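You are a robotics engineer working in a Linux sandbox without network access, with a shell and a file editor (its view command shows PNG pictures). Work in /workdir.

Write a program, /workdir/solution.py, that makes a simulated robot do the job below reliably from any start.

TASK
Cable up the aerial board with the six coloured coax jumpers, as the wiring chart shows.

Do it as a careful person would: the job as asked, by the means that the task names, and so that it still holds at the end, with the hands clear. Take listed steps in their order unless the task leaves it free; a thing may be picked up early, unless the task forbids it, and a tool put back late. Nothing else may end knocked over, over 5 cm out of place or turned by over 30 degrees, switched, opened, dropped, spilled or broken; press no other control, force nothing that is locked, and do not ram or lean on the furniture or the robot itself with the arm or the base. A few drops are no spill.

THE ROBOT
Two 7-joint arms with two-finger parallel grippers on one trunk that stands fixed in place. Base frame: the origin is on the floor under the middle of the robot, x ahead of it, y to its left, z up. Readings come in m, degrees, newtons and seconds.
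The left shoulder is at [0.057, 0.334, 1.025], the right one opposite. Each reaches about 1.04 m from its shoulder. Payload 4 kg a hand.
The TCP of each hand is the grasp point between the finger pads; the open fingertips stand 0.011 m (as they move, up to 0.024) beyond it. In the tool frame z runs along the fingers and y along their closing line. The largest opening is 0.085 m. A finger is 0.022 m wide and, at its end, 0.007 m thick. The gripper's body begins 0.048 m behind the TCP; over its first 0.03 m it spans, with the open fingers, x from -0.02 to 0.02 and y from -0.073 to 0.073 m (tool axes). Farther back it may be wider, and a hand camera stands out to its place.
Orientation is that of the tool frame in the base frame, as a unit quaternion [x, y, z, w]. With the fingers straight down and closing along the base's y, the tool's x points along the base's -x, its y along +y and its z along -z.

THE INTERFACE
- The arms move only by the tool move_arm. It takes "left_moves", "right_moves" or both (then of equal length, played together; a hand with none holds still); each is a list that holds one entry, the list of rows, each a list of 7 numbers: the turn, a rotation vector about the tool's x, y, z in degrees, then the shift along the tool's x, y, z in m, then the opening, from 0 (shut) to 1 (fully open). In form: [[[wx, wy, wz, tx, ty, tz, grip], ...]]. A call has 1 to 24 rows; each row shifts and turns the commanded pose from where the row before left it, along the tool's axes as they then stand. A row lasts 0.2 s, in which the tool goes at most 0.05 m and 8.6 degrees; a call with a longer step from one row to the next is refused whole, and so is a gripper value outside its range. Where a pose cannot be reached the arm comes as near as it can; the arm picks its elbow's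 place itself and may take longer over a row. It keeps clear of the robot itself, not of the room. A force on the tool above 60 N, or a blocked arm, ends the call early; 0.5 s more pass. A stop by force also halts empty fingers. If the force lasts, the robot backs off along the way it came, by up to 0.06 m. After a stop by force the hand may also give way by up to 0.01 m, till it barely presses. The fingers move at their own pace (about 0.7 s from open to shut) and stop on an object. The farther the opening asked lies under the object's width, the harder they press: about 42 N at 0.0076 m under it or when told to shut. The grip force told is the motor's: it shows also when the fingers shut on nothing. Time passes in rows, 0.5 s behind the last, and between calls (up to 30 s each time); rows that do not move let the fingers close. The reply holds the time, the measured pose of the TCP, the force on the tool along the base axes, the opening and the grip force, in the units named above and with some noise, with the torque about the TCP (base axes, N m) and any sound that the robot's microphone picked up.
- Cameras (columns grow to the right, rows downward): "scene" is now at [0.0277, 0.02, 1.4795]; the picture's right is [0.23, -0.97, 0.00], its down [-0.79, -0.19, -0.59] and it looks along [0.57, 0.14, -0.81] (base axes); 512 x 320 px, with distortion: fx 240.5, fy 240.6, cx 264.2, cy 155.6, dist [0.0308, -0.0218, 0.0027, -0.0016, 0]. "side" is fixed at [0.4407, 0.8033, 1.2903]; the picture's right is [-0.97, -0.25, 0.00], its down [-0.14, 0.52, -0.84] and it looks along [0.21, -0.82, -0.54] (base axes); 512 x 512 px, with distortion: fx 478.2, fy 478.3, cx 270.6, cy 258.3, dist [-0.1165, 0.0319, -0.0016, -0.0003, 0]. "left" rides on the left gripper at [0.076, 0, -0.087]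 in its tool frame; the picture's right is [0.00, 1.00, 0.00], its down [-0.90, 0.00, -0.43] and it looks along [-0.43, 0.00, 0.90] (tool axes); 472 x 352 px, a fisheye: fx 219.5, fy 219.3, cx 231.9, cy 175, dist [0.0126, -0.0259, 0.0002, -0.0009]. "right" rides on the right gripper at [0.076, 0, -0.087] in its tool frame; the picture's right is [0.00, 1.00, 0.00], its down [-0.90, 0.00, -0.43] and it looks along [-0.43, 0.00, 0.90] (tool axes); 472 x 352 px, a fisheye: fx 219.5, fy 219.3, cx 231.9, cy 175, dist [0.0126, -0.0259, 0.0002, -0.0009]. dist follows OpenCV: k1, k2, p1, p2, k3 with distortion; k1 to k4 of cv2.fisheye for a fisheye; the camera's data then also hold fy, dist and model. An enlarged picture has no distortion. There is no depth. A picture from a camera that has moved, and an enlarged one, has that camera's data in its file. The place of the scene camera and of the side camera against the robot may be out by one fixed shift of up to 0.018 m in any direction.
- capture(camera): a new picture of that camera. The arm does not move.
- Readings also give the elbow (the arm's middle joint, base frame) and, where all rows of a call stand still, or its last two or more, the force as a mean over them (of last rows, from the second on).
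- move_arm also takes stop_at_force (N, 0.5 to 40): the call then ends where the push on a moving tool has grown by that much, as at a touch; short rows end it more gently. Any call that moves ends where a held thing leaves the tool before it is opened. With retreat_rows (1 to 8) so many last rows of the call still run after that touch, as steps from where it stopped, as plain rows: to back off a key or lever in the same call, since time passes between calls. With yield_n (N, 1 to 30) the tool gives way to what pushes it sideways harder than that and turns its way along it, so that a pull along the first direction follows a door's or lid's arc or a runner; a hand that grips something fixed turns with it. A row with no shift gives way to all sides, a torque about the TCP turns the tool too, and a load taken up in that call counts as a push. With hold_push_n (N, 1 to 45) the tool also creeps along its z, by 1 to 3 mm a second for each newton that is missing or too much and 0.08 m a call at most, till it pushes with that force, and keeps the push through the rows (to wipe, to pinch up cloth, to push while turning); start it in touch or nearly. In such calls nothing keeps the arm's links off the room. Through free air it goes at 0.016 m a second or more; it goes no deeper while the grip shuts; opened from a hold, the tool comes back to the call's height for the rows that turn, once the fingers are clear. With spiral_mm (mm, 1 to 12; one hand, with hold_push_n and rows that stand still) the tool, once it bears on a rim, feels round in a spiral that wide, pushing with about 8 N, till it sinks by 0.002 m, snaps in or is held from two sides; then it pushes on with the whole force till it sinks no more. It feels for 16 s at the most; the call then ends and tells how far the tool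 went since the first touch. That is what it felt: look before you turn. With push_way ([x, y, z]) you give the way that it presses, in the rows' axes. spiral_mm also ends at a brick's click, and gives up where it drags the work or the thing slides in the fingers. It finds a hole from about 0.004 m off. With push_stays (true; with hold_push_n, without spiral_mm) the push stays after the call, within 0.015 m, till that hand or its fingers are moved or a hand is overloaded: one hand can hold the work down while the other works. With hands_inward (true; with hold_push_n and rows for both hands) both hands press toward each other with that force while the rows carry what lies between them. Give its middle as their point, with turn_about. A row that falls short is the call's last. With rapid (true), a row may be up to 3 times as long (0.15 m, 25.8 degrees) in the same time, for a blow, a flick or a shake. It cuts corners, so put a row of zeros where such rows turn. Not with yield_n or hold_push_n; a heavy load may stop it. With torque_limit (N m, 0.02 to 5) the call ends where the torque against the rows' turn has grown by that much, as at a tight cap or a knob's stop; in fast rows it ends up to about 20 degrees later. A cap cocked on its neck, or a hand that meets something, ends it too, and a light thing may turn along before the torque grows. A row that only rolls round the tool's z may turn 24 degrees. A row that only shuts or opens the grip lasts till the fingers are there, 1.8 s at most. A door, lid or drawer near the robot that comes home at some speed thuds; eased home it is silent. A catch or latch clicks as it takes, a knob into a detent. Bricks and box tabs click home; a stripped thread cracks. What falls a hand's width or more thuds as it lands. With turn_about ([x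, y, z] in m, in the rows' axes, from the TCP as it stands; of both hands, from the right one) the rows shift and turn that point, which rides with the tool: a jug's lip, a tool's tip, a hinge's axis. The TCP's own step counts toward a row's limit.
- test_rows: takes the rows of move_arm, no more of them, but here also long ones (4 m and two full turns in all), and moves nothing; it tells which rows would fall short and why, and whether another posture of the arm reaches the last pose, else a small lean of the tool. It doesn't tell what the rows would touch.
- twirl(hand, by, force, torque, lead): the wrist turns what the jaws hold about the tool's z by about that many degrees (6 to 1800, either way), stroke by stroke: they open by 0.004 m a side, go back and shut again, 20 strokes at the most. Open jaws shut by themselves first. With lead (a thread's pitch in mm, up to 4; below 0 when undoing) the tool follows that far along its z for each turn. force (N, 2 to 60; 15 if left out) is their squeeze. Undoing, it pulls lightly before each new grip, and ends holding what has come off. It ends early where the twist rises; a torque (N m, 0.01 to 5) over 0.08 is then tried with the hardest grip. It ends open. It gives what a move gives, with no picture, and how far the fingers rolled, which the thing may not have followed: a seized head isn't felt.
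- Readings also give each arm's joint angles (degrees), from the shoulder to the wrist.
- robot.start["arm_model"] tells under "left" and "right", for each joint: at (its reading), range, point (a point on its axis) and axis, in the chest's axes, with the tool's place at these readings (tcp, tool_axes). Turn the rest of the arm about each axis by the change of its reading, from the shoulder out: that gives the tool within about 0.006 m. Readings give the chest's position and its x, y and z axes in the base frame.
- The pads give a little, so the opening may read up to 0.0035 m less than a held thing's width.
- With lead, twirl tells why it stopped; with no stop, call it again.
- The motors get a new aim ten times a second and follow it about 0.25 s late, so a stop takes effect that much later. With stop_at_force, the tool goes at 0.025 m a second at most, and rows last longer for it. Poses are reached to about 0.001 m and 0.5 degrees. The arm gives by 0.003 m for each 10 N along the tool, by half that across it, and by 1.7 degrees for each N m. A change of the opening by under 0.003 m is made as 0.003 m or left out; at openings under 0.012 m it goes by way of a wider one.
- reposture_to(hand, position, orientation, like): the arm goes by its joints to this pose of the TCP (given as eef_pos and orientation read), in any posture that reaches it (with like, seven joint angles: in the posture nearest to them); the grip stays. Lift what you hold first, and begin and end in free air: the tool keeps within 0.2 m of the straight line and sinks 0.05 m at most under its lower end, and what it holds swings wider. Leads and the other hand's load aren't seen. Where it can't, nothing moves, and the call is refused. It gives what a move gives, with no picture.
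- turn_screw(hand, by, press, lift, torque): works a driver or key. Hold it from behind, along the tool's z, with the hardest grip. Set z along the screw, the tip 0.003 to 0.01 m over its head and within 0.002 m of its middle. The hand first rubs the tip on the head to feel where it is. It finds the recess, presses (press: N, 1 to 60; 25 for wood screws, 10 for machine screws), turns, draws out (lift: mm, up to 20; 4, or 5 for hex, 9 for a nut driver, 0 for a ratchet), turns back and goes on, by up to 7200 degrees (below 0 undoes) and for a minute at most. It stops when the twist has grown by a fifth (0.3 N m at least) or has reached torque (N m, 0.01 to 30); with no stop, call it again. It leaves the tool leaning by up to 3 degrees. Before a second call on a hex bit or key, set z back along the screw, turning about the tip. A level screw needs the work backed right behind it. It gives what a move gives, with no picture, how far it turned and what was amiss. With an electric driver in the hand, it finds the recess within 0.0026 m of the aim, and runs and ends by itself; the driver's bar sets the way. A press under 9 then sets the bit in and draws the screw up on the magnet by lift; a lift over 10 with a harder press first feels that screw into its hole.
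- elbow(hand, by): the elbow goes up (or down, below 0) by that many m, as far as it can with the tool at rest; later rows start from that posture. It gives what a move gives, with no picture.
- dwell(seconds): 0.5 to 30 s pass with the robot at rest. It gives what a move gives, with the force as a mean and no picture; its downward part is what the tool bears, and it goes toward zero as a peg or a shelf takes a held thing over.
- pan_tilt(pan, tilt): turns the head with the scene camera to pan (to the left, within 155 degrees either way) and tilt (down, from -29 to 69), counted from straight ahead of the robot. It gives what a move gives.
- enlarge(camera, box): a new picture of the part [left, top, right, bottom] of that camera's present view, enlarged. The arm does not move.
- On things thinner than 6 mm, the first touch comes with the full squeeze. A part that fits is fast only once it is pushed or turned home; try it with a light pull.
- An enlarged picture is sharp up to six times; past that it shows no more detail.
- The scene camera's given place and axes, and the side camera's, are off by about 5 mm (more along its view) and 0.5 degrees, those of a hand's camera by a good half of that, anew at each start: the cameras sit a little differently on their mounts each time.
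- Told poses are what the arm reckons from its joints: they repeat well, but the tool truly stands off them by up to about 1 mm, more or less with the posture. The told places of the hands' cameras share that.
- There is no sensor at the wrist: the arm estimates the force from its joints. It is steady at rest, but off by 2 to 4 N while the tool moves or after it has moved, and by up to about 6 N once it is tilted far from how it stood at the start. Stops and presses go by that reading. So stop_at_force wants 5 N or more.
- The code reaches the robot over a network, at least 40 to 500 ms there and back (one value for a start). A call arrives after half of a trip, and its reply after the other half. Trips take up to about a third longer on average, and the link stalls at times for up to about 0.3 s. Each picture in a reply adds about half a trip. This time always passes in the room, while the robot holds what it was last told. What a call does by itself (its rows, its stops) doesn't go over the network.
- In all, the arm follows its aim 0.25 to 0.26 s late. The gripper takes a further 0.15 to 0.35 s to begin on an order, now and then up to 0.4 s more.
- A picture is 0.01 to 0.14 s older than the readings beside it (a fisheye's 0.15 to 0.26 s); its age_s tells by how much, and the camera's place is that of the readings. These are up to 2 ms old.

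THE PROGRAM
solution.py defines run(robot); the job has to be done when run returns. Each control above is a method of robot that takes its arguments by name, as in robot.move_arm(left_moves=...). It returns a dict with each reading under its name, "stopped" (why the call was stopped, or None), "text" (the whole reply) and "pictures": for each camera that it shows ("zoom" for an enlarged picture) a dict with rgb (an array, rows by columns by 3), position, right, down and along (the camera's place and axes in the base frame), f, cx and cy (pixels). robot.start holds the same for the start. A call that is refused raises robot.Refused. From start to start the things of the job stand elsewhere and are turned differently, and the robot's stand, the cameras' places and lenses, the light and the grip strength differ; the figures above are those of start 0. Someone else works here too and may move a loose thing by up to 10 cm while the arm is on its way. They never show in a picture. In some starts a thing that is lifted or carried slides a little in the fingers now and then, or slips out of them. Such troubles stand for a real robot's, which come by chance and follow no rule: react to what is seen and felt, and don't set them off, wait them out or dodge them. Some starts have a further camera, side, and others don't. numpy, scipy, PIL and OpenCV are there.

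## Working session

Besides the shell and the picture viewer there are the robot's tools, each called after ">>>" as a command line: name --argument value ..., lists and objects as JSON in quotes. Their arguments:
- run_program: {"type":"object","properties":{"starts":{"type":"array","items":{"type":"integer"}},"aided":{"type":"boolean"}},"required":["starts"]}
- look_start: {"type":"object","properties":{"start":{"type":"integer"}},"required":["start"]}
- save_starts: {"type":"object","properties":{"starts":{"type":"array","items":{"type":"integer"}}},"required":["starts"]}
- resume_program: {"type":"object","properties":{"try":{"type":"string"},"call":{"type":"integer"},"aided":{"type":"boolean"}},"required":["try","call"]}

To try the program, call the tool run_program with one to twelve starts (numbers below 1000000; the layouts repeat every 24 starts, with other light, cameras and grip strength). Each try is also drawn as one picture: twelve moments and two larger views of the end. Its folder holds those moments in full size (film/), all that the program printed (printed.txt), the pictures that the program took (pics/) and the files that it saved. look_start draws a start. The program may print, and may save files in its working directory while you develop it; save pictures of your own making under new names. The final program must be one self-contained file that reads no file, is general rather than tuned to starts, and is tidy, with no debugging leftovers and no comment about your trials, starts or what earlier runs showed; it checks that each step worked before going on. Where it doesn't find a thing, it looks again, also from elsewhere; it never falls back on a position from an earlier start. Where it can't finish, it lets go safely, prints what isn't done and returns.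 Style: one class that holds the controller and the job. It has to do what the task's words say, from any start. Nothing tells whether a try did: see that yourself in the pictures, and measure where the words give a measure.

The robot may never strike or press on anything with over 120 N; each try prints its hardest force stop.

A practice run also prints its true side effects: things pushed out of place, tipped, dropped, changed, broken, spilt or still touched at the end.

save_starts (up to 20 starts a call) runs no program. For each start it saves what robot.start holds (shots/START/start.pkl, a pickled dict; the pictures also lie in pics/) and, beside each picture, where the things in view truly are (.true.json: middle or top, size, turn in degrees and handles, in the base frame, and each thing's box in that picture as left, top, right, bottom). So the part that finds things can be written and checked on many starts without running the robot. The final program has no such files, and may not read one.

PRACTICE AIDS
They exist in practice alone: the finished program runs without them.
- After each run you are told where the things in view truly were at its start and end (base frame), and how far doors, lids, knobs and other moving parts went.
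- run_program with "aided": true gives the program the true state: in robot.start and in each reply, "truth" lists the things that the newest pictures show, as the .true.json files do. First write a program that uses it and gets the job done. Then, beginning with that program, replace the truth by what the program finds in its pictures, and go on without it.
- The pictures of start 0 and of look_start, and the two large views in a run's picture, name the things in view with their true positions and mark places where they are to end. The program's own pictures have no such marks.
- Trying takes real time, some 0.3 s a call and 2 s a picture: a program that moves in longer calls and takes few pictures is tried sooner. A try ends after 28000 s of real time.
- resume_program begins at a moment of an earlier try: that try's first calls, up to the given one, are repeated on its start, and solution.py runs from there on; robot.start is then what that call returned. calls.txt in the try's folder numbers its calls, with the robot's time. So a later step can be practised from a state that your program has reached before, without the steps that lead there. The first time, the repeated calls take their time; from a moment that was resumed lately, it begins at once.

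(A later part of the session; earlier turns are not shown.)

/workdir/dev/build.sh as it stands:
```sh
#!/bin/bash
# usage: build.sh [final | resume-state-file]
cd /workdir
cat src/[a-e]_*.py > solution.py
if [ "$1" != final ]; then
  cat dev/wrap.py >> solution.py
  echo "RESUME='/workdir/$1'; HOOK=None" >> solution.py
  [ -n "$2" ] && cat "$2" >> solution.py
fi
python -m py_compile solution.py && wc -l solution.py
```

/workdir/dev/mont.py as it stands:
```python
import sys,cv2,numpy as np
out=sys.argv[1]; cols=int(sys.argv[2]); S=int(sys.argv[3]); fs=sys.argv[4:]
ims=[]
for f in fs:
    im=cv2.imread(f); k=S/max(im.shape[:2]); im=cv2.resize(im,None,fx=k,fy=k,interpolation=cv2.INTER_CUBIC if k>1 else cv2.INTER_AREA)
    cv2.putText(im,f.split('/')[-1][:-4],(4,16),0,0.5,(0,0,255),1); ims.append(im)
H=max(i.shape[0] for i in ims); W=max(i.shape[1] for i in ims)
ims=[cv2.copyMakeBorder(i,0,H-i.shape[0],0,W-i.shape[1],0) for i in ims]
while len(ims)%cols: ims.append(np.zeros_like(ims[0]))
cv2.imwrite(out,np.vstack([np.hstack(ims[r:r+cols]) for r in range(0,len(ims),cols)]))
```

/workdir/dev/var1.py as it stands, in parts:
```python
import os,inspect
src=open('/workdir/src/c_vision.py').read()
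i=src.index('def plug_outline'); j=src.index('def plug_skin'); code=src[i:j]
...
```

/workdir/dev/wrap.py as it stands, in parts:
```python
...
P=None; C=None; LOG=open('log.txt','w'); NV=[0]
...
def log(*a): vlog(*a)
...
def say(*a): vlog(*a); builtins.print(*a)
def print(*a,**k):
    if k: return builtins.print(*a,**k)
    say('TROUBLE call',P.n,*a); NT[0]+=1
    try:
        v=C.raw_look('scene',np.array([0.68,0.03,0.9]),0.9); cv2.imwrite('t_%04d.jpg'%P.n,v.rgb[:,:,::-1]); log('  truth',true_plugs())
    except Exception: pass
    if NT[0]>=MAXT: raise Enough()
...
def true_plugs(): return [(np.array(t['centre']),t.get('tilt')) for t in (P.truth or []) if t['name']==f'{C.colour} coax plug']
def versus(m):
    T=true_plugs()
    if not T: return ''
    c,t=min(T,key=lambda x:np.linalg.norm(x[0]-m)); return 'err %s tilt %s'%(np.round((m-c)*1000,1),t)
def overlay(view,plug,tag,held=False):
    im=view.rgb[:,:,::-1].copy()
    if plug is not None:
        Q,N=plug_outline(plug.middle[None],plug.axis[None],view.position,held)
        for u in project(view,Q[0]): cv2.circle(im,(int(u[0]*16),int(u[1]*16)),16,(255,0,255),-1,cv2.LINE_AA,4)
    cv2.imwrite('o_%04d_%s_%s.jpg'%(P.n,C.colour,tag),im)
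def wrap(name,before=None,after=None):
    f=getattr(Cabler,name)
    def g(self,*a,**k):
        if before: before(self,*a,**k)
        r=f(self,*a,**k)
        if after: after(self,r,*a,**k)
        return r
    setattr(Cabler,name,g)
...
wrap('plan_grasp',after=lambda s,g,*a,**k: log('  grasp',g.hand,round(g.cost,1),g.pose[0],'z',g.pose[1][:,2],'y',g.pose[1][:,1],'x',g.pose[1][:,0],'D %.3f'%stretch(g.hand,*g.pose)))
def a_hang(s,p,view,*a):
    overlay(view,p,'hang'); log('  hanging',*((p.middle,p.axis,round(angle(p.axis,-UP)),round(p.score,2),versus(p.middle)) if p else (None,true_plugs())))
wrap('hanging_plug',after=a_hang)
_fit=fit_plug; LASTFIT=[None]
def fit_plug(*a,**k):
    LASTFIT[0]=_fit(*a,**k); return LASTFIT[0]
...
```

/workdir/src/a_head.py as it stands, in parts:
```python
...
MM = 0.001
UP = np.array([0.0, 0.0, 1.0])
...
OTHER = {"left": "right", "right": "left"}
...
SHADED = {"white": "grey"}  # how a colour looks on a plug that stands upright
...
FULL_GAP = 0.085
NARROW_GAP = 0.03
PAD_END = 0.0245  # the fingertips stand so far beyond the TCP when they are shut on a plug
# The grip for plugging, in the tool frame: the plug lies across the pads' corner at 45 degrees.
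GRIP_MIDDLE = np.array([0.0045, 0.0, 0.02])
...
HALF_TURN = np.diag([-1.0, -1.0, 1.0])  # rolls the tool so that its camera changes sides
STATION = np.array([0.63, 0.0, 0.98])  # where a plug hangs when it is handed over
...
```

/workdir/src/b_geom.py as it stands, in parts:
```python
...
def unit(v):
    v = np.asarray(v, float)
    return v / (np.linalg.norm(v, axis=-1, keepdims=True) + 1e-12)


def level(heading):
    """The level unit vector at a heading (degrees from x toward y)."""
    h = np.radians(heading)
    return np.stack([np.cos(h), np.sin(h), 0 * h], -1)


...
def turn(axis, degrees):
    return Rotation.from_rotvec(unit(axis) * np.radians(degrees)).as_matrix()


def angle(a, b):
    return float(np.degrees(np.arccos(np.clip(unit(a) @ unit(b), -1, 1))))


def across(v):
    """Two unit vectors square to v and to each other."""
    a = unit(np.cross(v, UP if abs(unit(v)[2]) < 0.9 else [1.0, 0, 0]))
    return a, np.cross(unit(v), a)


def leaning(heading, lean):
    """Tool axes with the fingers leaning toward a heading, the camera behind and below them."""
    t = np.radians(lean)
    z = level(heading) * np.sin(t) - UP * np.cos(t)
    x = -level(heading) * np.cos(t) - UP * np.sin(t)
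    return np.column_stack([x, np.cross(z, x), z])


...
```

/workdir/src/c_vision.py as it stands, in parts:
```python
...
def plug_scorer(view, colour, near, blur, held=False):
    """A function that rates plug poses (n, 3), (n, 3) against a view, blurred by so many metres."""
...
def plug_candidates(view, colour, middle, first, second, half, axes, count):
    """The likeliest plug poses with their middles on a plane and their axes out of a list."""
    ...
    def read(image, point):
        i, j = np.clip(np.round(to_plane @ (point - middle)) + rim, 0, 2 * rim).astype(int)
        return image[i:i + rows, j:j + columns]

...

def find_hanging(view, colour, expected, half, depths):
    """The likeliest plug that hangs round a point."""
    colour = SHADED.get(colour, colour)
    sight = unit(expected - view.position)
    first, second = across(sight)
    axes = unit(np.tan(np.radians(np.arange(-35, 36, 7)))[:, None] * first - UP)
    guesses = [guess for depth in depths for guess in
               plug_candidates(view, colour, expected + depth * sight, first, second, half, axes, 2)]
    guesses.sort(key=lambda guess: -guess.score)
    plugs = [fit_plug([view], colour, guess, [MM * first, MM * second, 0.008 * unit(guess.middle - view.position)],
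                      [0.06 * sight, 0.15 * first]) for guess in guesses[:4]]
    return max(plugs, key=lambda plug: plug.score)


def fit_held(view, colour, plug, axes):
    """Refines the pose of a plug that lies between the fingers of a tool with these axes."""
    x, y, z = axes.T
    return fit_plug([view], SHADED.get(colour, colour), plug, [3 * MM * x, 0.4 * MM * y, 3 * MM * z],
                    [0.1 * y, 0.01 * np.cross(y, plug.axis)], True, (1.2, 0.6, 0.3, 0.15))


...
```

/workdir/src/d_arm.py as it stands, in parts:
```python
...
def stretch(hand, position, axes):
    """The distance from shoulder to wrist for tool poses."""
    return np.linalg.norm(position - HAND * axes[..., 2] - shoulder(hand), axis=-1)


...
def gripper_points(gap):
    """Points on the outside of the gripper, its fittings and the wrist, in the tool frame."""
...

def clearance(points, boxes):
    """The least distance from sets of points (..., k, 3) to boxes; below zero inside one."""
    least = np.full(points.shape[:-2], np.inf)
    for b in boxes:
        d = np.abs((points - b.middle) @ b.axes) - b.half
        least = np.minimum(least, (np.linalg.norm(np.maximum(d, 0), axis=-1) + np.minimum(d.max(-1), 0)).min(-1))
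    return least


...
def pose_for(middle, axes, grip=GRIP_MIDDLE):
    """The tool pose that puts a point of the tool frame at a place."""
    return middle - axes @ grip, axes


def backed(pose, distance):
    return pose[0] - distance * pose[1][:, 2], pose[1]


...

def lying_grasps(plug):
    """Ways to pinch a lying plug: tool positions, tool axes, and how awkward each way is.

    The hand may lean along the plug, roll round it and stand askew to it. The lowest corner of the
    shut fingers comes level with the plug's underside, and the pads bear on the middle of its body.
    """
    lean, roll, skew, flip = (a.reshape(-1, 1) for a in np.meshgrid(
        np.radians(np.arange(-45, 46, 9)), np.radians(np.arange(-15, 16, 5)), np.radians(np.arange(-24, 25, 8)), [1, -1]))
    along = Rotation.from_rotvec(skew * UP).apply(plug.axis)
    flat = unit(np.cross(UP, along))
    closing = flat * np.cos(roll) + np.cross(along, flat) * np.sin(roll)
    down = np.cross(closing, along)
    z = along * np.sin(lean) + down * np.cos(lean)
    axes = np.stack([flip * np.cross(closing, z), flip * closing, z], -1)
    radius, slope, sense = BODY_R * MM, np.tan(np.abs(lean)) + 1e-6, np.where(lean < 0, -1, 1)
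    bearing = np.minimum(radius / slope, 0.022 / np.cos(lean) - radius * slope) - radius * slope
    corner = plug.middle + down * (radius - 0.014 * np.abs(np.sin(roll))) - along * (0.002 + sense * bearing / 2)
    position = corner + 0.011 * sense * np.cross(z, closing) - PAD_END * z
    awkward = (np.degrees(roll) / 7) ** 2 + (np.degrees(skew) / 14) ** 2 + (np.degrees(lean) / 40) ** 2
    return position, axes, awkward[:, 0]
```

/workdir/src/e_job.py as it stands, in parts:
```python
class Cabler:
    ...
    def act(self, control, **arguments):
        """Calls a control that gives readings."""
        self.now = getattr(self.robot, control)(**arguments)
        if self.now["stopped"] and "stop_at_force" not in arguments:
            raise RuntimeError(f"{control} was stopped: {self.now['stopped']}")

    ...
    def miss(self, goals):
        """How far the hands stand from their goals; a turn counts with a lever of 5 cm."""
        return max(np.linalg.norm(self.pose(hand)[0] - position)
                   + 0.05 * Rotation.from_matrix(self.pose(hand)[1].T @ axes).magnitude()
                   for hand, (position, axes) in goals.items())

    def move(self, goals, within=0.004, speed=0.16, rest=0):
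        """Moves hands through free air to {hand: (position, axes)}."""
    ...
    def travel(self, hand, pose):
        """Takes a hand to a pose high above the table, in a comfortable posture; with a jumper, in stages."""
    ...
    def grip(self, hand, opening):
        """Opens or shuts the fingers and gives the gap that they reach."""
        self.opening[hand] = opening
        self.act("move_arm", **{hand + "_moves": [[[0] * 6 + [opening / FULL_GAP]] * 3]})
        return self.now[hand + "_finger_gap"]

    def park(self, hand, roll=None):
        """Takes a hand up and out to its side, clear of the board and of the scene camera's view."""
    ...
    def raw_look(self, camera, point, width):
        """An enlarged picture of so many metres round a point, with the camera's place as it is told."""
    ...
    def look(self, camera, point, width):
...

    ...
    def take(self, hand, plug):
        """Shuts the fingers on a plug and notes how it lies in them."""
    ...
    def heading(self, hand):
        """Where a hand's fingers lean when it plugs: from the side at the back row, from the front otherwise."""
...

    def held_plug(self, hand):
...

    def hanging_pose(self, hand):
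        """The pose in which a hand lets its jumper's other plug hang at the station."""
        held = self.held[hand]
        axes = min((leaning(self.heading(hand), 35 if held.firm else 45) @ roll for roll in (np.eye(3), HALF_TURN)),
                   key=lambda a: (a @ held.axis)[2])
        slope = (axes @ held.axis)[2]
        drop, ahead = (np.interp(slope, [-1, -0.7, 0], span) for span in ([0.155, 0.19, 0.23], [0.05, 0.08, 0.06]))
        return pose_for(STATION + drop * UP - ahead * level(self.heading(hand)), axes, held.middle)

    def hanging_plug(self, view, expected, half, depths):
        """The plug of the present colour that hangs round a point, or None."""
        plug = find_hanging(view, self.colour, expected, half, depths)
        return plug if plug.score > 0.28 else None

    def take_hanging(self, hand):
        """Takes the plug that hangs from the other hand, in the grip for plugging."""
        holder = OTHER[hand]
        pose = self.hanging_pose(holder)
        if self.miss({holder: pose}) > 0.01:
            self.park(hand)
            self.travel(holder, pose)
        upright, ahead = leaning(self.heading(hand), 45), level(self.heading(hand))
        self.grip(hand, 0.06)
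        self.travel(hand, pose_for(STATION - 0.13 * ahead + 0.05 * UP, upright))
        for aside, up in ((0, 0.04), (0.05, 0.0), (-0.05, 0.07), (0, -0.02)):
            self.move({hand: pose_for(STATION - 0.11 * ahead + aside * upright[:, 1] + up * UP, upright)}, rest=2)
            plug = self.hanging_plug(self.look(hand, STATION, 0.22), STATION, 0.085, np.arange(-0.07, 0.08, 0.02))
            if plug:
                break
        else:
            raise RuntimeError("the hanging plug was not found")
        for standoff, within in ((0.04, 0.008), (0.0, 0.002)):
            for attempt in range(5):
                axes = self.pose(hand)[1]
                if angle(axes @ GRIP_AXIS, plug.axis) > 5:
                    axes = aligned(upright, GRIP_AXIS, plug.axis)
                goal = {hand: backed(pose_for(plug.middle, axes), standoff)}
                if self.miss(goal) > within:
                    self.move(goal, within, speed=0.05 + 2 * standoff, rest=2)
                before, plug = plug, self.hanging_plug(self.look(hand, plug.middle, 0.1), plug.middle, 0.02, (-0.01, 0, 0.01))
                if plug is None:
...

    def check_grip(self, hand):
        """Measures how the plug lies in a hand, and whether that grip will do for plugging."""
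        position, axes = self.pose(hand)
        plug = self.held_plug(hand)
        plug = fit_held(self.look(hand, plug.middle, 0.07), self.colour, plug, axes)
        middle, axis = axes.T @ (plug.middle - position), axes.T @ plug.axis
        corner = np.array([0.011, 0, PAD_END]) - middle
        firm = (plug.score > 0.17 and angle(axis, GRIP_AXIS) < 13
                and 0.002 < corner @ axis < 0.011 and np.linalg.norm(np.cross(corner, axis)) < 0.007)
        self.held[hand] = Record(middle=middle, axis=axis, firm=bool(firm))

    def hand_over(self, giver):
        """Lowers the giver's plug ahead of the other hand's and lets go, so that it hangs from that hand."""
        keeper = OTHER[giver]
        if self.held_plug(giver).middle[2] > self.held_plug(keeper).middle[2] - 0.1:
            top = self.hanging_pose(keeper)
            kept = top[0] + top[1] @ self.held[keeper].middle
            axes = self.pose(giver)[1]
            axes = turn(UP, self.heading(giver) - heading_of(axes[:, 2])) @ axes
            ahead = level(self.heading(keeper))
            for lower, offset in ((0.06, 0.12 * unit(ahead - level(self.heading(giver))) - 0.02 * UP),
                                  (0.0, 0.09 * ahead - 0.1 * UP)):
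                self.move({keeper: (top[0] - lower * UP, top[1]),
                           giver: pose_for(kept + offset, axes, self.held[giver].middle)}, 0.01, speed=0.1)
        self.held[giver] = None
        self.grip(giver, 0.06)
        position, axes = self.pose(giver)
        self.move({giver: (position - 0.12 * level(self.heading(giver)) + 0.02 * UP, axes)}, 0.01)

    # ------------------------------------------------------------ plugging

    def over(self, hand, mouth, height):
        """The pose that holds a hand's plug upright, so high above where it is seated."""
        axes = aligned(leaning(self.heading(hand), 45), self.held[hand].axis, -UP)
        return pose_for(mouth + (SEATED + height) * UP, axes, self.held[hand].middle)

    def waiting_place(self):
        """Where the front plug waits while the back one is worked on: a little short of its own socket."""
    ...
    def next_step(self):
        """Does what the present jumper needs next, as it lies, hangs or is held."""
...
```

View /workdir/v/m.png

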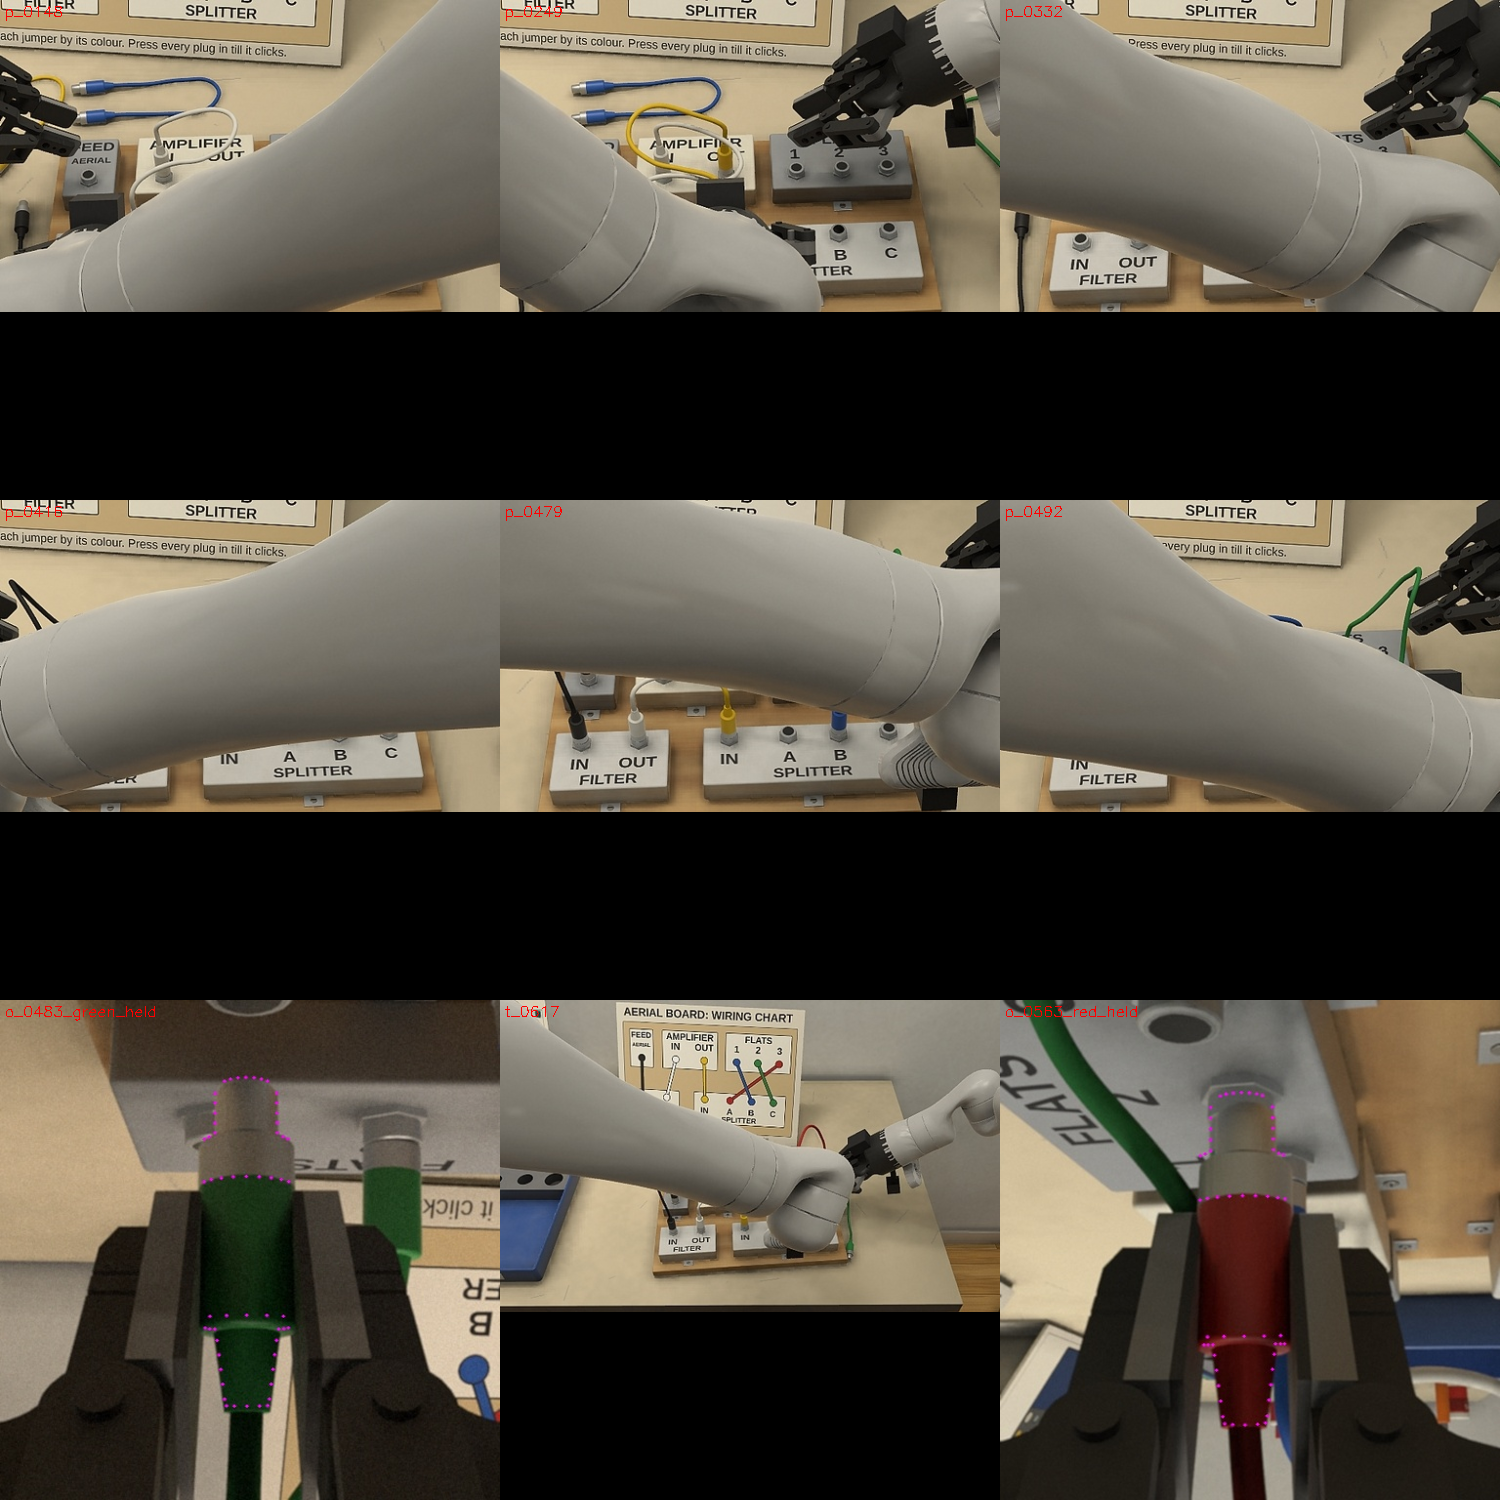

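```bash
cd /workdir; grep -v "   move\|lying\|  grasp" runs/024_start5/log.txt | sed -n '16,62p' | cut -c1-170; grep "^9[6-9] " runs/024_start5/log.txt | cut -c1-150; cd runs/024_start5; python ../../dev/mont.py ../../v/m.png 3 450 o_008[0-3]*hang.jpg t_0084.jpg t_0100.jpg
```

```text
39 78 == step white {'left': None, 'right': None} 0
39 78 pick_up
47 98    reposture left [0.849 0.053 1.   ] [  2.  60. -12.  38. -37.  55.  85.] [  1.  61. -15.  38. -35.  55.  85.]
54 112 == step white {'left': False, 'right': None} 0
54 112 take_hanging right
55 116    reposture left [0.781 0.051 1.165] [  2.  42. -12.  46. -36.  59.  15.] [  2.  42. -12.  46. -36.  59.  16.]
56 120    reposture left [0.702 0.058 1.155] [  1.  36. -12.  56. -37.  65. -43.] [  0.  36. -12.  55. -37.  66. -43.]
57 124    reposture left [0.617 0.068 1.147] [  -1.   30.  -12.   65.  -38.   72. -102.] [  -1.   30.  -11.   65.  -39.   73. -101.]
59 135    reposture right [ 0.489 -0.002  1.047] [ 34.  19. -30. 104.  65.  54.  81.] [ 34.  19. -30. 104.  65.  54.  81.]
61 136   hanging [ 0.6031 -0.0156  0.9447] [ 0.0445 -0.1129 -0.9926] 7 0.56 err [ 7.1 -1.6 -3.3] tilt 10
63 139   hanging [ 0.5936 -0.0151  0.9496] [ 0.1046 -0.1071 -0.9887] 9 0.51 err [-2.4 -1.1  1.6] tilt 10
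65 141   hanging [ 0.5939 -0.0149  0.9495] [ 0.1037 -0.1055 -0.989 ] 9 0.53 err [-2.1 -0.9  1.5] tilt 10
67 144   hanging [ 0.594  -0.0152  0.9493] [ 0.0827 -0.1075 -0.9908] 8 0.55 err [-2.  -1.2  1.3] tilt 10
69 146   held right [ 5.5 -1.2 20.2] ang 42.0 True score 0.46 tilt 8 err [-2.7 -1.   1.5] tilt 10
69 146 == step white {'left': False, 'right': True} 0
69 146 hand_over left
73 155 == step white {'left': None, 'right': True} 0
73 155 take_hanging left
75 158    reposture left [0.604 0.139 1.047] [-10.  31. -12.  82. -43.  65. -83.] [-10.  31. -12.  82. -43.  65. -82.]
77 159   hanging None [(array([0.639, 0.003, 0.996]), 32), (array([0.582, 0.001, 1.133]), 5)]
79 162   hanging [0.575  0.0359 1.0354] [-0.2075  0.1202 -0.9708] 14 0.37 err [-64.   32.9  39.4] tilt 32
81 165   hanging [0.5532 0.0443 1.0288] [-0.5101 -0.716  -0.4766] 62 0.31 err [-85.8  41.3  32.8] tilt 32
83 170   hanging None [(array([0.639, 0.003, 0.996]), 32), (array([0.582, 0.001, 1.133]), 5)]
83 170 TROUBLE call 83 white jumper: the hanging plug was lost from sight
84 170   truth [(array([0.639, 0.003, 0.996]), 32), (array([0.582, 0.001, 1.133]), 5)]
86 173 == step white {'left': None, 'right': True} 0
86 173 take_hanging left
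87 178    reposture left [0.47 0.42 1.12] [-26.  15. -20.  76.   5.  90. -83.] [-25.  15. -18.  76.   4.  89. -82.]
88 180    reposture right [0.572 0.    1.156] [ 31.  23. -22.  69.  37.  68. 123.] [ 31.  23. -22.  69.  37.  68. 124.]
90 184    reposture left [0.604 0.139 1.047] [-10.  31. -12.  82. -43.  65. -83.] [-10.  31. -12.  82. -42.  65. -83.]
92 186   hanging None [(array([0.635, 0.003, 1.013]), 32), (array([0.582, 0.001, 1.134]), 5)]
94 188   hanging [ 0.6345 -0.0004  1.014 ] [-0.0349  0.4779 -0.8777] 29 0.44 err [-0.5 -3.4  1. ] tilt 32
96 192   hanging [ 0.6308 -0.0156  1.0014] [ 0.3318  0.488  -0.8073] 36 0.51 err [-1.2  3.4  3.4] tilt 35
99 196 TROUBLE call 99 white jumper: a hand fell short of its goal
100 196   truth [(array([ 0.612, -0.033,  0.993]), 34), (array([0.574, 0.   , 1.13 ]), 5)]
104 200 TROUBLE call 104 white jumper: a hand fell short of its goal
105 200   truth [(array([ 0.61 , -0.034,  0.993]), 33), (array([0.574, 0.   , 1.131]), 5)]
109 205 TROUBLE call 109 white jumper: a hand fell short of its goal
110 205   truth [(array([ 0.61 , -0.034,  0.993]), 33), (array([0.574, 0.   , 1.131]), 5)]
114 209 TROUBLE call 114 white jumper: a hand fell short of its goal
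115 209   truth [(array([ 0.61 , -0.034,  0.993]), 33), (array([0.574, 0.   , 1.131]), 5)]
115 209 end: calls 115 clock 209.4 seated 0
96 192   hanging [ 0.6308 -0.0156  1.0014] [ 0.3318  0.488  -0.8073] 36 0.51 err [-1.2  3.4  3.4] tilt 35
97 194    move left 7 [0.6249, 0.0111, 1.0688] [  27.   33.    4.   61.  -13.   67. -116.] [13.9, 8.3, 5.8] 0.0605
98 195    move left 5 [0.6247, 0.0109, 1.0684] [  27.   33.    4.   61.  -12.   67. -116.] [14.2, 8.7, 6.2] 0.0605
99 196    move left 5 [0.6245, 0.0111, 1.0685] [  27.   33.    4.   61.  -12.   67. -116.] [14.4, 8.7, 5.9] 0.0605
99 196 TROUBLE call 99 white jumper: a hand fell short of its goal
```

View /workdir/v/m.png

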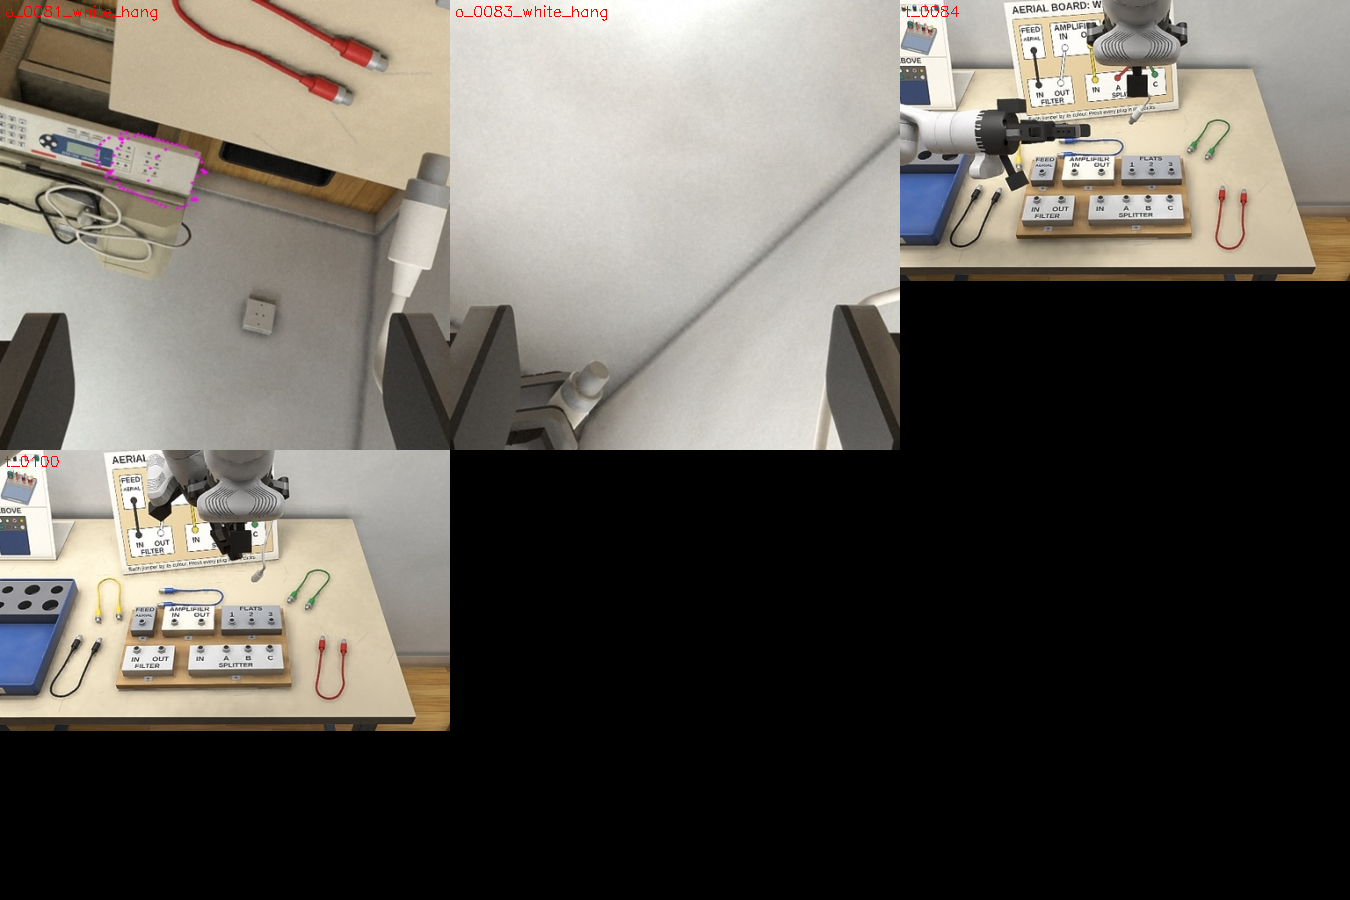

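```bash
cd /workdir; cat > dev/h1.py <<'EOF'
def HOOK(C):
    C.travel('left',(np.array([0.6,0.28,1.1]),leaning(-90,60)))
    for lean,roll in ((35,0),(25,0),(15,0),(5,0),(35,0),(45,-60),(45,-120),(45,-180),(45,-90),(35,0)):
        ax=leaning(0,lean)@turn(UP,roll)
        C.move({'right':pose_for(np.array([0.55,-0.03,1.15]),ax,C.held['right'].middle)},0.01); C.act('dwell',seconds=1.5)
        v=C.raw_look('left',np.array([0.6,-0.03,1.08]),0.35); cv2.imwrite('x_%04d.jpg'%P.n,v.rgb[::-1,::-1,::-1])
        T=sorted(true_plugs(),key=lambda t:t[0][2]); say(lean,roll,T[0][0]-T[-1][0],T[0][1],np.round(C.now['right_joint angles']))
EOF
dev/build.sh runs/024_start5/s_0073.pkl dev/h1.py
```

```text
1224 solution.py
```

>>> resume_program --try "024_start5" --call 73 --aided true

```text
start 5: the program ran to its end; ended at 188 s after 22 calls; force stops 0; side effects: white jumper b is still touched; picture: runs/025_start5/film.png
truly, at the start (base frame, m): black coax jumper middle [0.584, 0.357, 0.743]; black coax plug middle [0.672, 0.365, 0.747], turned -77.0 degrees; black coax plug middle [0.664, 0.318, 0.747], turned 77.0 degrees; white coax jumper middle [0.841, 0.095, 0.743]; white coax plug middle [0.869, 0.011, 0.747], turned 92.0 degrees; white coax plug middle [0.821, 0.008, 0.747], turned 2.0 degrees; yellow coax jumper middle [0.848, 0.33, 0.743]; yellow coax plug middle [0.768, 0.289, 0.747], turned -81.0 degrees; yellow coax plug middle [0.759, 0.336, 0.747], turned -80.0 degrees; red coax jumper middle [0.58, -0.193, 0.743]; red coax plug middle [0.669, -0.187, 0.747], turned -100.0 degrees; red coax plug middle [0.659, -0.234, 0.747], turned -101.0 degrees; blue coax jumper middle [0.854, 0.101, 0.744]; blue coax plug middle [0.803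, 0.174, 0.747], turned -78.0 degrees; blue coax plug middle [0.848, 0.19, 0.747], turned -161.0 degrees; green coax jumper middle [0.886, -0.197, 0.743]
truly, at the end (base frame, m): black coax jumper middle [0.584, 0.357, 0.743]; black coax plug middle [0.672, 0.365, 0.747], turned -77.0 degrees; black coax plug middle [0.664, 0.318, 0.747], turned 77.0 degrees; white coax jumper middle [0.534, 0.034, 1.084]; white coax plug middle [0.55, 0.032, 0.957], turned -97.0 degrees; white coax plug middle [0.553, -0.035, 1.146], turned 103.0 degrees; yellow coax jumper middle [0.848, 0.33, 0.743]; yellow coax plug middle [0.768, 0.289, 0.747], turned -81.0 degrees; yellow coax plug middle [0.759, 0.336, 0.747], turned -80.0 degrees; red coax jumper middle [0.58, -0.193, 0.743]; red coax plug middle [0.669, -0.187, 0.747], turned -100.0 degrees; red coax plug middle [0.659, -0.234, 0.747], turned -101.0 degrees; blue coax jumper middle [0.827, 0.093, 0.743]; blue coax plug middle [0.796, 0.177, 0.747], turned -178.0 degrees; blue coax plug middle [0.848, 0.18, 0.747], turned 179.0 degrees; green coax jumper middle [0.886, -0.197, 0.743]
35 0 [ 0.056  0.004 -0.142] 33 [ 19.  19. -38.  75.  41.  70. 120.]
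25 0 [ 0.056  0.002 -0.143] 33 [ 19.  26. -38.  61.  36.  82. 128.]
15 0 [ 0.056  0.003 -0.142] 33 [ 20.  33. -38.  46.  32.  96. 134.]
5 0 [ 0.056  0.003 -0.142] 33 [ 25.  43. -37.  24.  31. 113. 141.]
35 0 [ 0.054  0.002 -0.145] 32 [ 20.  20. -36.  74.  41.  71. 120.]
45 -60 [ 0.019  0.056 -0.172] 30 [ 19.  17. -42.  86.  56.  64. 164.]
Traceback (most recent call last):
  File "solution.py", line 1213, in run
    try: HOOK(C) if HOOK else C.run()
         ~~~~^^^
  File "solution.py", line 1222, in HOOK
    C.move({'right':pose_for(np.array([0.55,-0.03,1.15]),ax,C.held['right'].middle)},0.01); C.act('dwell',seconds=1.5)
    ~~~~~~^^^^^^^^^^^^^^^^^^^^^^^^^^^^^^^^^^^^^^^^^^^^^^^^^^^^^^^^^^^^^^^^^^^^^^^^^^^^^^^^
  File "solution.py", line 585, in move
    raise RuntimeError("a hand fell short of its goal")
RuntimeError: a hand fell short of its goal

end: calls 95 clock 187.9 seated 0
```

```bash
cd /workdir; python dev/mont.py v/m.png 5 320 runs/025_start5/x_*.jpg
```

```text
(no output)
```

View /workdir/v/m.png

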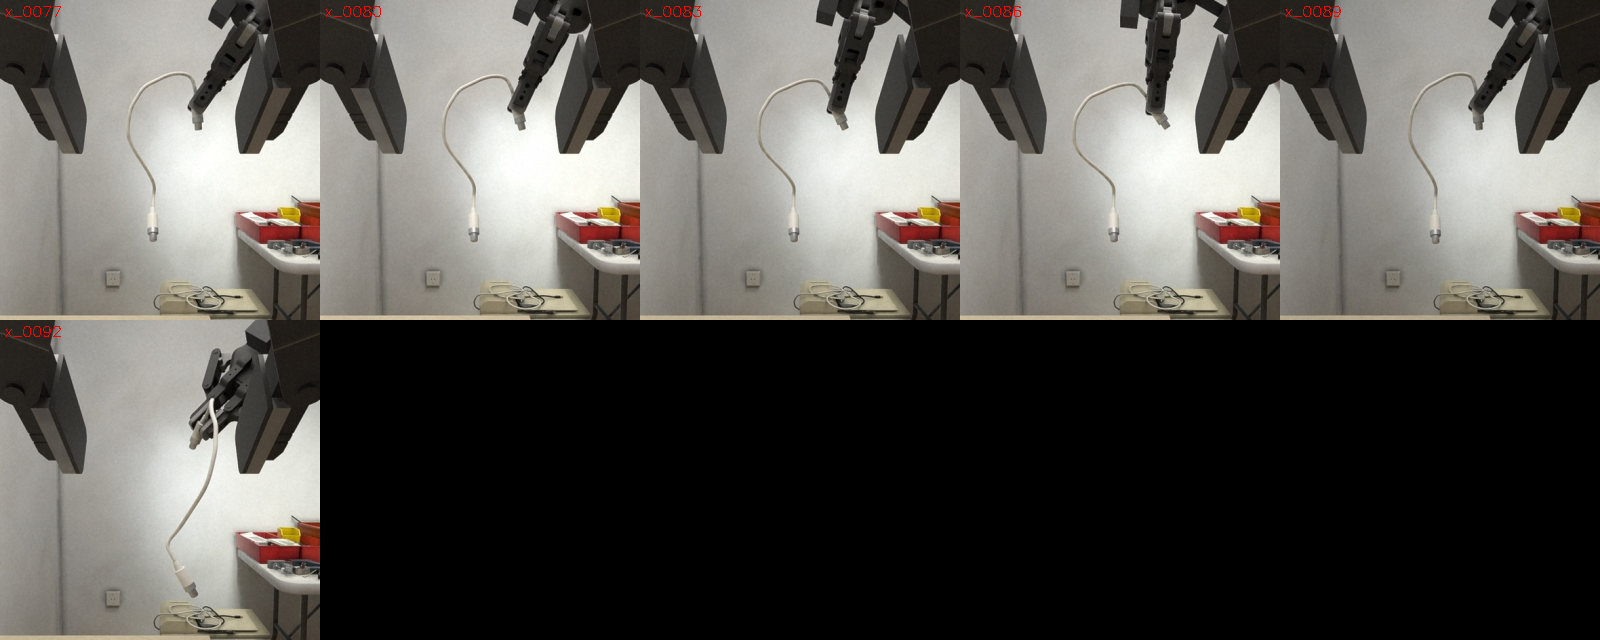

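```bash
cd /workdir; python - <<'EOF'
s=open('src/c_vision.py').read()
i=s.index("def find_hanging("); j=s.index("def fit_held(")
s=s[:i]+'''def find_hanging(views, colour, expected, half):
    """The likeliest plug that hangs round a point. The first view finds it, the second tells its distance."""
    colour = SHADED.get(colour, colour)
    sight = unit(expected - views[0].position)
    first, second = across(sight)
    aside, toward = (np.tan(np.radians(a)).reshape(-1, 1) for a in np.meshgrid(np.arange(-40, 41, 8), [-25, 0, 25]))
    axes = unit(aside * first + toward * np.cross(first, UP) - UP)
    guesses = [guess for depth in np.linspace(-0.7, 0.7, 2 + int(half / 0.025)) * half for guess in
               plug_candidates(views[0], colour, expected + depth * sight, first, second, half, axes, 3)]
    scorers = [plug_scorer(view, colour, expected, 1.2 * MM) for view in views]
    plugs = []
    for guess in sorted(guesses, key=lambda guess: -guess.score)[:8]:
        ray = unit(guess.middle - views[0].position)
        depth, tilt = (a.reshape(-1, 1) for a in np.meshgrid(np.arange(-0.03, 0.03, MM), np.linspace(-0.4, 0.4, 7)))
        middles, axes = guess.middle + depth * ray, unit(guess.axis + tilt * ray)
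        scores = sum(scorer(middles, axes) for scorer in scorers)
        plugs.append(Record(middle=middles[scores.argmax()], axis=axes[scores.argmax()], score=scores.max()))
    plugs = [fit_plug(views, colour, plug, [MM * first, MM * second, 2 * MM * sight], [0.06 * sight, 0.1 * first],
                      blurs=(0.8, 0.5)) for plug in sorted(plugs, key=lambda plug: -plug.score)[:3]]
    return max(plugs, key=lambda plug: plug.score)


'''+s[j:]
open('src/c_vision.py','w').write(s)

s=open('src/d_arm.py').read()
s=s.replace('''def clearance(points, boxes):''','''def gripper_boxes(position, axes):
    """Boxes round a shut gripper, its fittings and the wrist."""
    parts = [(0, 0, 14, 32, 26), (0, -55, 30, 70, 30), (0, -150, 42, 42, 75),
             (80, -102, 18, 17, 20), (-45, -98, 12, 16, 22), (77, -160, 15, 46, 12)]
    return [Record(middle=position + axes @ [x, 0, z] * MM, axes=axes, half=np.array(half) * MM) for x, z, *half in parts]


def clearance(points, boxes):''')
s=s.replace('''def lying_grasps(plug):''','''def hanging_grasps(plug, heading):
    """Ways to take a hanging plug in the grip for plugging: tool positions, tool axes, and how awkward each is."""
    yaw, bank, lean = (a.reshape(-1, 1) for a in np.meshgrid([-20, 0, 20], np.arange(-30, 31, 10), np.arange(15, 76, 3)))
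    turns = np.hstack([heading + yaw, bank, -lean])
    axes = Rotation.from_euler("ZXY", turns, degrees=True).as_matrix() @ leaning(0, 0)
    x, y, z = np.degrees(plug.axis @ axes).T
    awkward = (((np.degrees(np.arctan2(x, z)) - 45) / 4) ** 2 + (y / 10) ** 2
               + (yaw[:, 0] / 20) ** 2 + (bank[:, 0] / 20) ** 2 + ((lean[:, 0] - 45) / 25) ** 2)
    return plug.middle - axes @ GRIP_MIDDLE, axes, awkward


def lying_grasps(plug):''')
open('src/d_arm.py','w').write(s)

s=open('src/e_job.py').read()
i=s.index("    def hanging_pose("); j=s.index("    def check_grip(")
s=s[:i]+'''    def hanging_pose(self, hand):
        """The pose in which a hand lets its jumper's other plug hang at the station."""
        held = self.held[hand]
        axes = min((leaning(self.heading(hand), 25 if held.firm else 45) @ roll for roll in (np.eye(3), HALF_TURN)),
                   key=lambda a: (a @ held.axis)[2])
        drop = np.interp((axes @ held.axis)[2], [-1, -0.7, 0], [0.175, 0.2, 0.235])
        return pose_for(STATION + drop * UP - 0.07 * level(self.heading(hand)), axes, held.middle)

    def hanging_plug(self, hand, expected, half):
        """The plug that hangs round a point, as the cameras of both hands see it, or None."""
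        views = [self.look(camera, expected, 2 * half + 0.06) for camera in (hand, OTHER[hand])]
        plug = find_hanging(views, self.colour, expected, half)
        return plug if plug.score > 0.25 else None

    def plan_take(self, hand, plug):
        """The pose in which a hand takes a hanging plug, clear of the hand that holds the jumper."""
        positions, axes, awkward = hanging_grasps(plug, self.heading(hand))
        points = positions[:, None] + gripper_points(WIDE_GAP) @ axes.transpose(0, 2, 1)
        way = points[:, None] - np.array([0, 0.02, 0.04])[:, None, None] * axes[:, None, None, :, 2]
        room = clearance(way, gripper_boxes(*self.pose(OTHER[hand]))).min(1)
        change = np.degrees(Rotation.from_matrix(self.pose(hand)[1].T @ axes).magnitude())
        costs = (awkward + change / 8 + np.maximum(0.03 - room, 0) / 0.003
                 + np.maximum(stretch(hand, positions, axes) - 0.70, 0) / 0.003)
        if room[costs.argmin()] < 0.008:
            raise RuntimeError("the plug hangs too close to the other hand")
        return positions[costs.argmin()], axes[costs.argmin()]

    def take_hanging(self, hand):
        """Takes the plug that hangs from the other hand, in the grip for plugging."""
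        holder = OTHER[hand]
        pose = self.hanging_pose(holder)
        if self.miss({holder: pose}) > 0.05:
            self.park(hand)
            self.travel(holder, pose)
        upright, ahead = leaning(self.heading(hand), 45), level(self.heading(hand))
        self.grip(hand, WIDE_GAP)
        self.travel(hand, pose_for(STATION - 0.13 * ahead + 0.05 * UP, upright))
        for aside, up in ((0, 0.05), (0.05, 0.08), (-0.05, 0.02), (0, -0.02)):
            self.move({hand: pose_for(STATION - 0.12 * ahead + aside * upright[:, 1] + up * UP, upright)}, rest=2)
            plug = self.hanging_plug(hand, STATION, 0.085)
            if plug:
                break
        else:
            raise RuntimeError("the hanging plug was not found")
        for standoff, within in ((0.04, 0.008), (0.0, 0.002)):
            for _ in range(5):
                goal = {hand: backed(self.plan_take(hand, plug), standoff)}
                if self.miss(goal) > within:
                    self.move(goal, within, speed=0.05 + 2 * standoff, rest=2)
                before, plug = plug, self.hanging_plug(hand, plug.middle, 0.02)
                if plug is None:
                    raise RuntimeError("the hanging plug was lost from sight")
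                if np.linalg.norm(plug.middle - before.middle) < 0.003:
                    break
        self.take(hand, plug)
        self.check_grip(hand)

'''+s[j:]
i=s.index("    def hand_over("); j=s.index("    # ------------------------------------------------------------ plugging")
s=s[:i]+'''    def hand_over(self, giver):
        """Lowers the giver's plug ahead of the other hand's and lets go, so that it hangs from that hand."""
        keeper = OTHER[giver]
        if self.held_plug(giver).middle[2] > self.held_plug(keeper).middle[2] - 0.1:
            top = self.hanging_pose(keeper)
            kept = top[0] + top[1] @ self.held[keeper].middle
            axes = min((leaning(self.heading(giver), lean) @ roll for lean in (45, 60) for roll in (np.eye(3), HALF_TURN)),
                       key=lambda a: (a @ self.held[giver].axis)[2] - np.trace(a.T @ self.pose(giver)[1]) / 2)
            ahead = level(self.heading(keeper))
            beside = kept + 0.12 * unit(ahead - level(self.heading(giver))) - 0.09 * UP
            self.move({keeper: (top[0] - 0.07 * UP, top[1]), giver: pose_for(beside, axes, self.held[giver].middle)},
                      0.01, speed=0.1)
            for place in (kept + 0.1 * ahead - 0.11 * UP, STATION):
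                self.move({keeper: top, giver: pose_for(place, axes, self.held[giver].middle)}, 0.01, speed=0.1)
        self.held[giver] = None
        self.grip(giver, WIDE_GAP)
        position, axes = self.pose(giver)
        self.move({giver: (position - 0.12 * level(self.heading(giver)) + 0.02 * UP, axes)}, 0.01)

'''+s[j:]
open('src/e_job.py','w').write(s)
s=open('src/a_head.py').read()
s=s.replace("NARROW_GAP = 0.03\n","WIDE_GAP = 0.06\nNARROW_GAP = 0.03\n")
open('src/a_head.py','w').write(s)
s=open('dev/wrap.py').read()
i=s.index("def a_hang("); j=s.index("wrap('hanging_plug'")
s=s[:i]+'''_fh=find_hanging
def find_hanging(views,*a):
    t=time.process_time(); p=_fh(views,*a)
    for k,v in enumerate(views): overlay(v,p,'hang%d'%k)
    log('  hanging',p.middle,p.axis,round(angle(p.axis,-UP)),np.round(p.scores,2),versus(p.middle),'%.1fs'%(time.process_time()-t)); return p
def a_hang(s,p,*a):
    if p is None: log('  hanging None',true_plugs())
'''+s[j:]
open('dev/wrap.py','w').write(s)
EOF
cat > dev/t6.py <<'EOF'
exec(open('/workdir/dev/lib.py').read())
P,A,W=hanging_grasps(Record(middle=np.zeros(3),axis=-UP),-80); k=W.argmin(); print(W[k],np.abs(A[k]-leaning(-80,45)).max())
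EOF
python dev/t6.py
cat > dev/h1.py <<'EOF'
def HOOK(C):
    C.colour='white'; C.next_step(); C.next_step()
EOF
dev/build.sh runs/024_start5/s_0069.pkl dev/h1.py
```

```text
3.1554436208840472e-30 2.220446049250313e-16
1262 solution.py
```

>>> resume_program --try "024_start5" --call 69 --aided true

```text
start 5: the program ran to its end; ended at 189 s after 31 calls; force stops 0; side effects: white jumper b is still touched; white jumper is still touched; picture: runs/026_start5/film.png
truly, at the start (base frame, m): black coax jumper middle [0.584, 0.357, 0.743]; black coax plug middle [0.672, 0.365, 0.747], turned -77.0 degrees; black coax plug middle [0.664, 0.318, 0.747], turned 77.0 degrees; white coax jumper middle [0.841, 0.095, 0.743]; white coax plug middle [0.869, 0.011, 0.747], turned 92.0 degrees; white coax plug middle [0.821, 0.008, 0.747], turned 2.0 degrees; yellow coax jumper middle [0.848, 0.33, 0.743]; yellow coax plug middle [0.768, 0.289, 0.747], turned -81.0 degrees; yellow coax plug middle [0.759, 0.336, 0.747], turned -80.0 degrees; red coax jumper middle [0.58, -0.193, 0.743]; red coax plug middle [0.669, -0.187, 0.747], turned -100.0 degrees; red coax plug middle [0.659, -0.234, 0.747], turned -101.0 degrees; blue coax jumper middle [0.854, 0.101, 0.744]; blue coax plug middle [0.803, 0.174, 0.747], turned -78.0 degrees; blue coax plug middle [0.848, 0.19, 0.747], turned -161.0 degrees; green coax jumper middle [0.886, -0.197, 0.743]
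truly, at the end (base frame, m): black coax jumper middle [0.584, 0.357, 0.743]; black coax plug middle [0.672, 0.365, 0.747], turned -77.0 degrees; black coax plug middle [0.664, 0.318, 0.747], turned 77.0 degrees; white coax jumper middle [0.611, -0.003, 1.114]; white coax plug middle [0.601, -0.02, 0.989], turned 152.0 degrees; white coax plug middle [0.563, 0.001, 1.156], turned 48.0 degrees; yellow coax jumper middle [0.848, 0.33, 0.743]; yellow coax plug middle [0.768, 0.289, 0.747], turned -81.0 degrees; yellow coax plug middle [0.759, 0.336, 0.747], turned -80.0 degrees; red coax jumper middle [0.58, -0.193, 0.743]; red coax plug middle [0.669, -0.187, 0.747], turned -100.0 degrees; red coax plug middle [0.659, -0.234, 0.747], turned -101.0 degrees; blue coax jumper middle [0.827, 0.093, 0.743]; blue coax plug middle [0.796, 0.177, 0.747], turned -178.0 degrees; blue coax plug middle [0.848, 0.18, 0.747], turned 179.0 degrees; green coax jumper middle [0.886, -0.197, 0.743]
Traceback (most recent call last):
  File "solution.py", line 1256, in run
    try: HOOK(C) if HOOK else C.run()
         ~~~~^^^
  File "solution.py", line 1262, in HOOK
    C.colour='white'; C.next_step(); C.next_step()
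                                     ~~~~~~~~~~~^^
  File "solution.py", line 1206, in g
    r=f(self,*a,**k)
  File "solution.py", line 1096, in next_step
    self.take_hanging(OTHER[holders[0]])
    ~~~~~~~~~~~~~~~~~^^^^^^^^^^^^^^^^^^^
  File "solution.py", line 1206, in g
    r=f(self,*a,**k)
  File "solution.py", line 914, in take_hanging
    goal = {hand: backed(self.plan_take(hand, plug), standoff)}
                         ~~~~~~~~~~~~~~^^^^^^^^^^^^
  File "solution.py", line 892, in plan_take
    raise RuntimeError("the plug hangs too close to the other hand")
RuntimeError: the plug hangs too close to the other hand

end: calls 100 clock 188.0 seated 0
```

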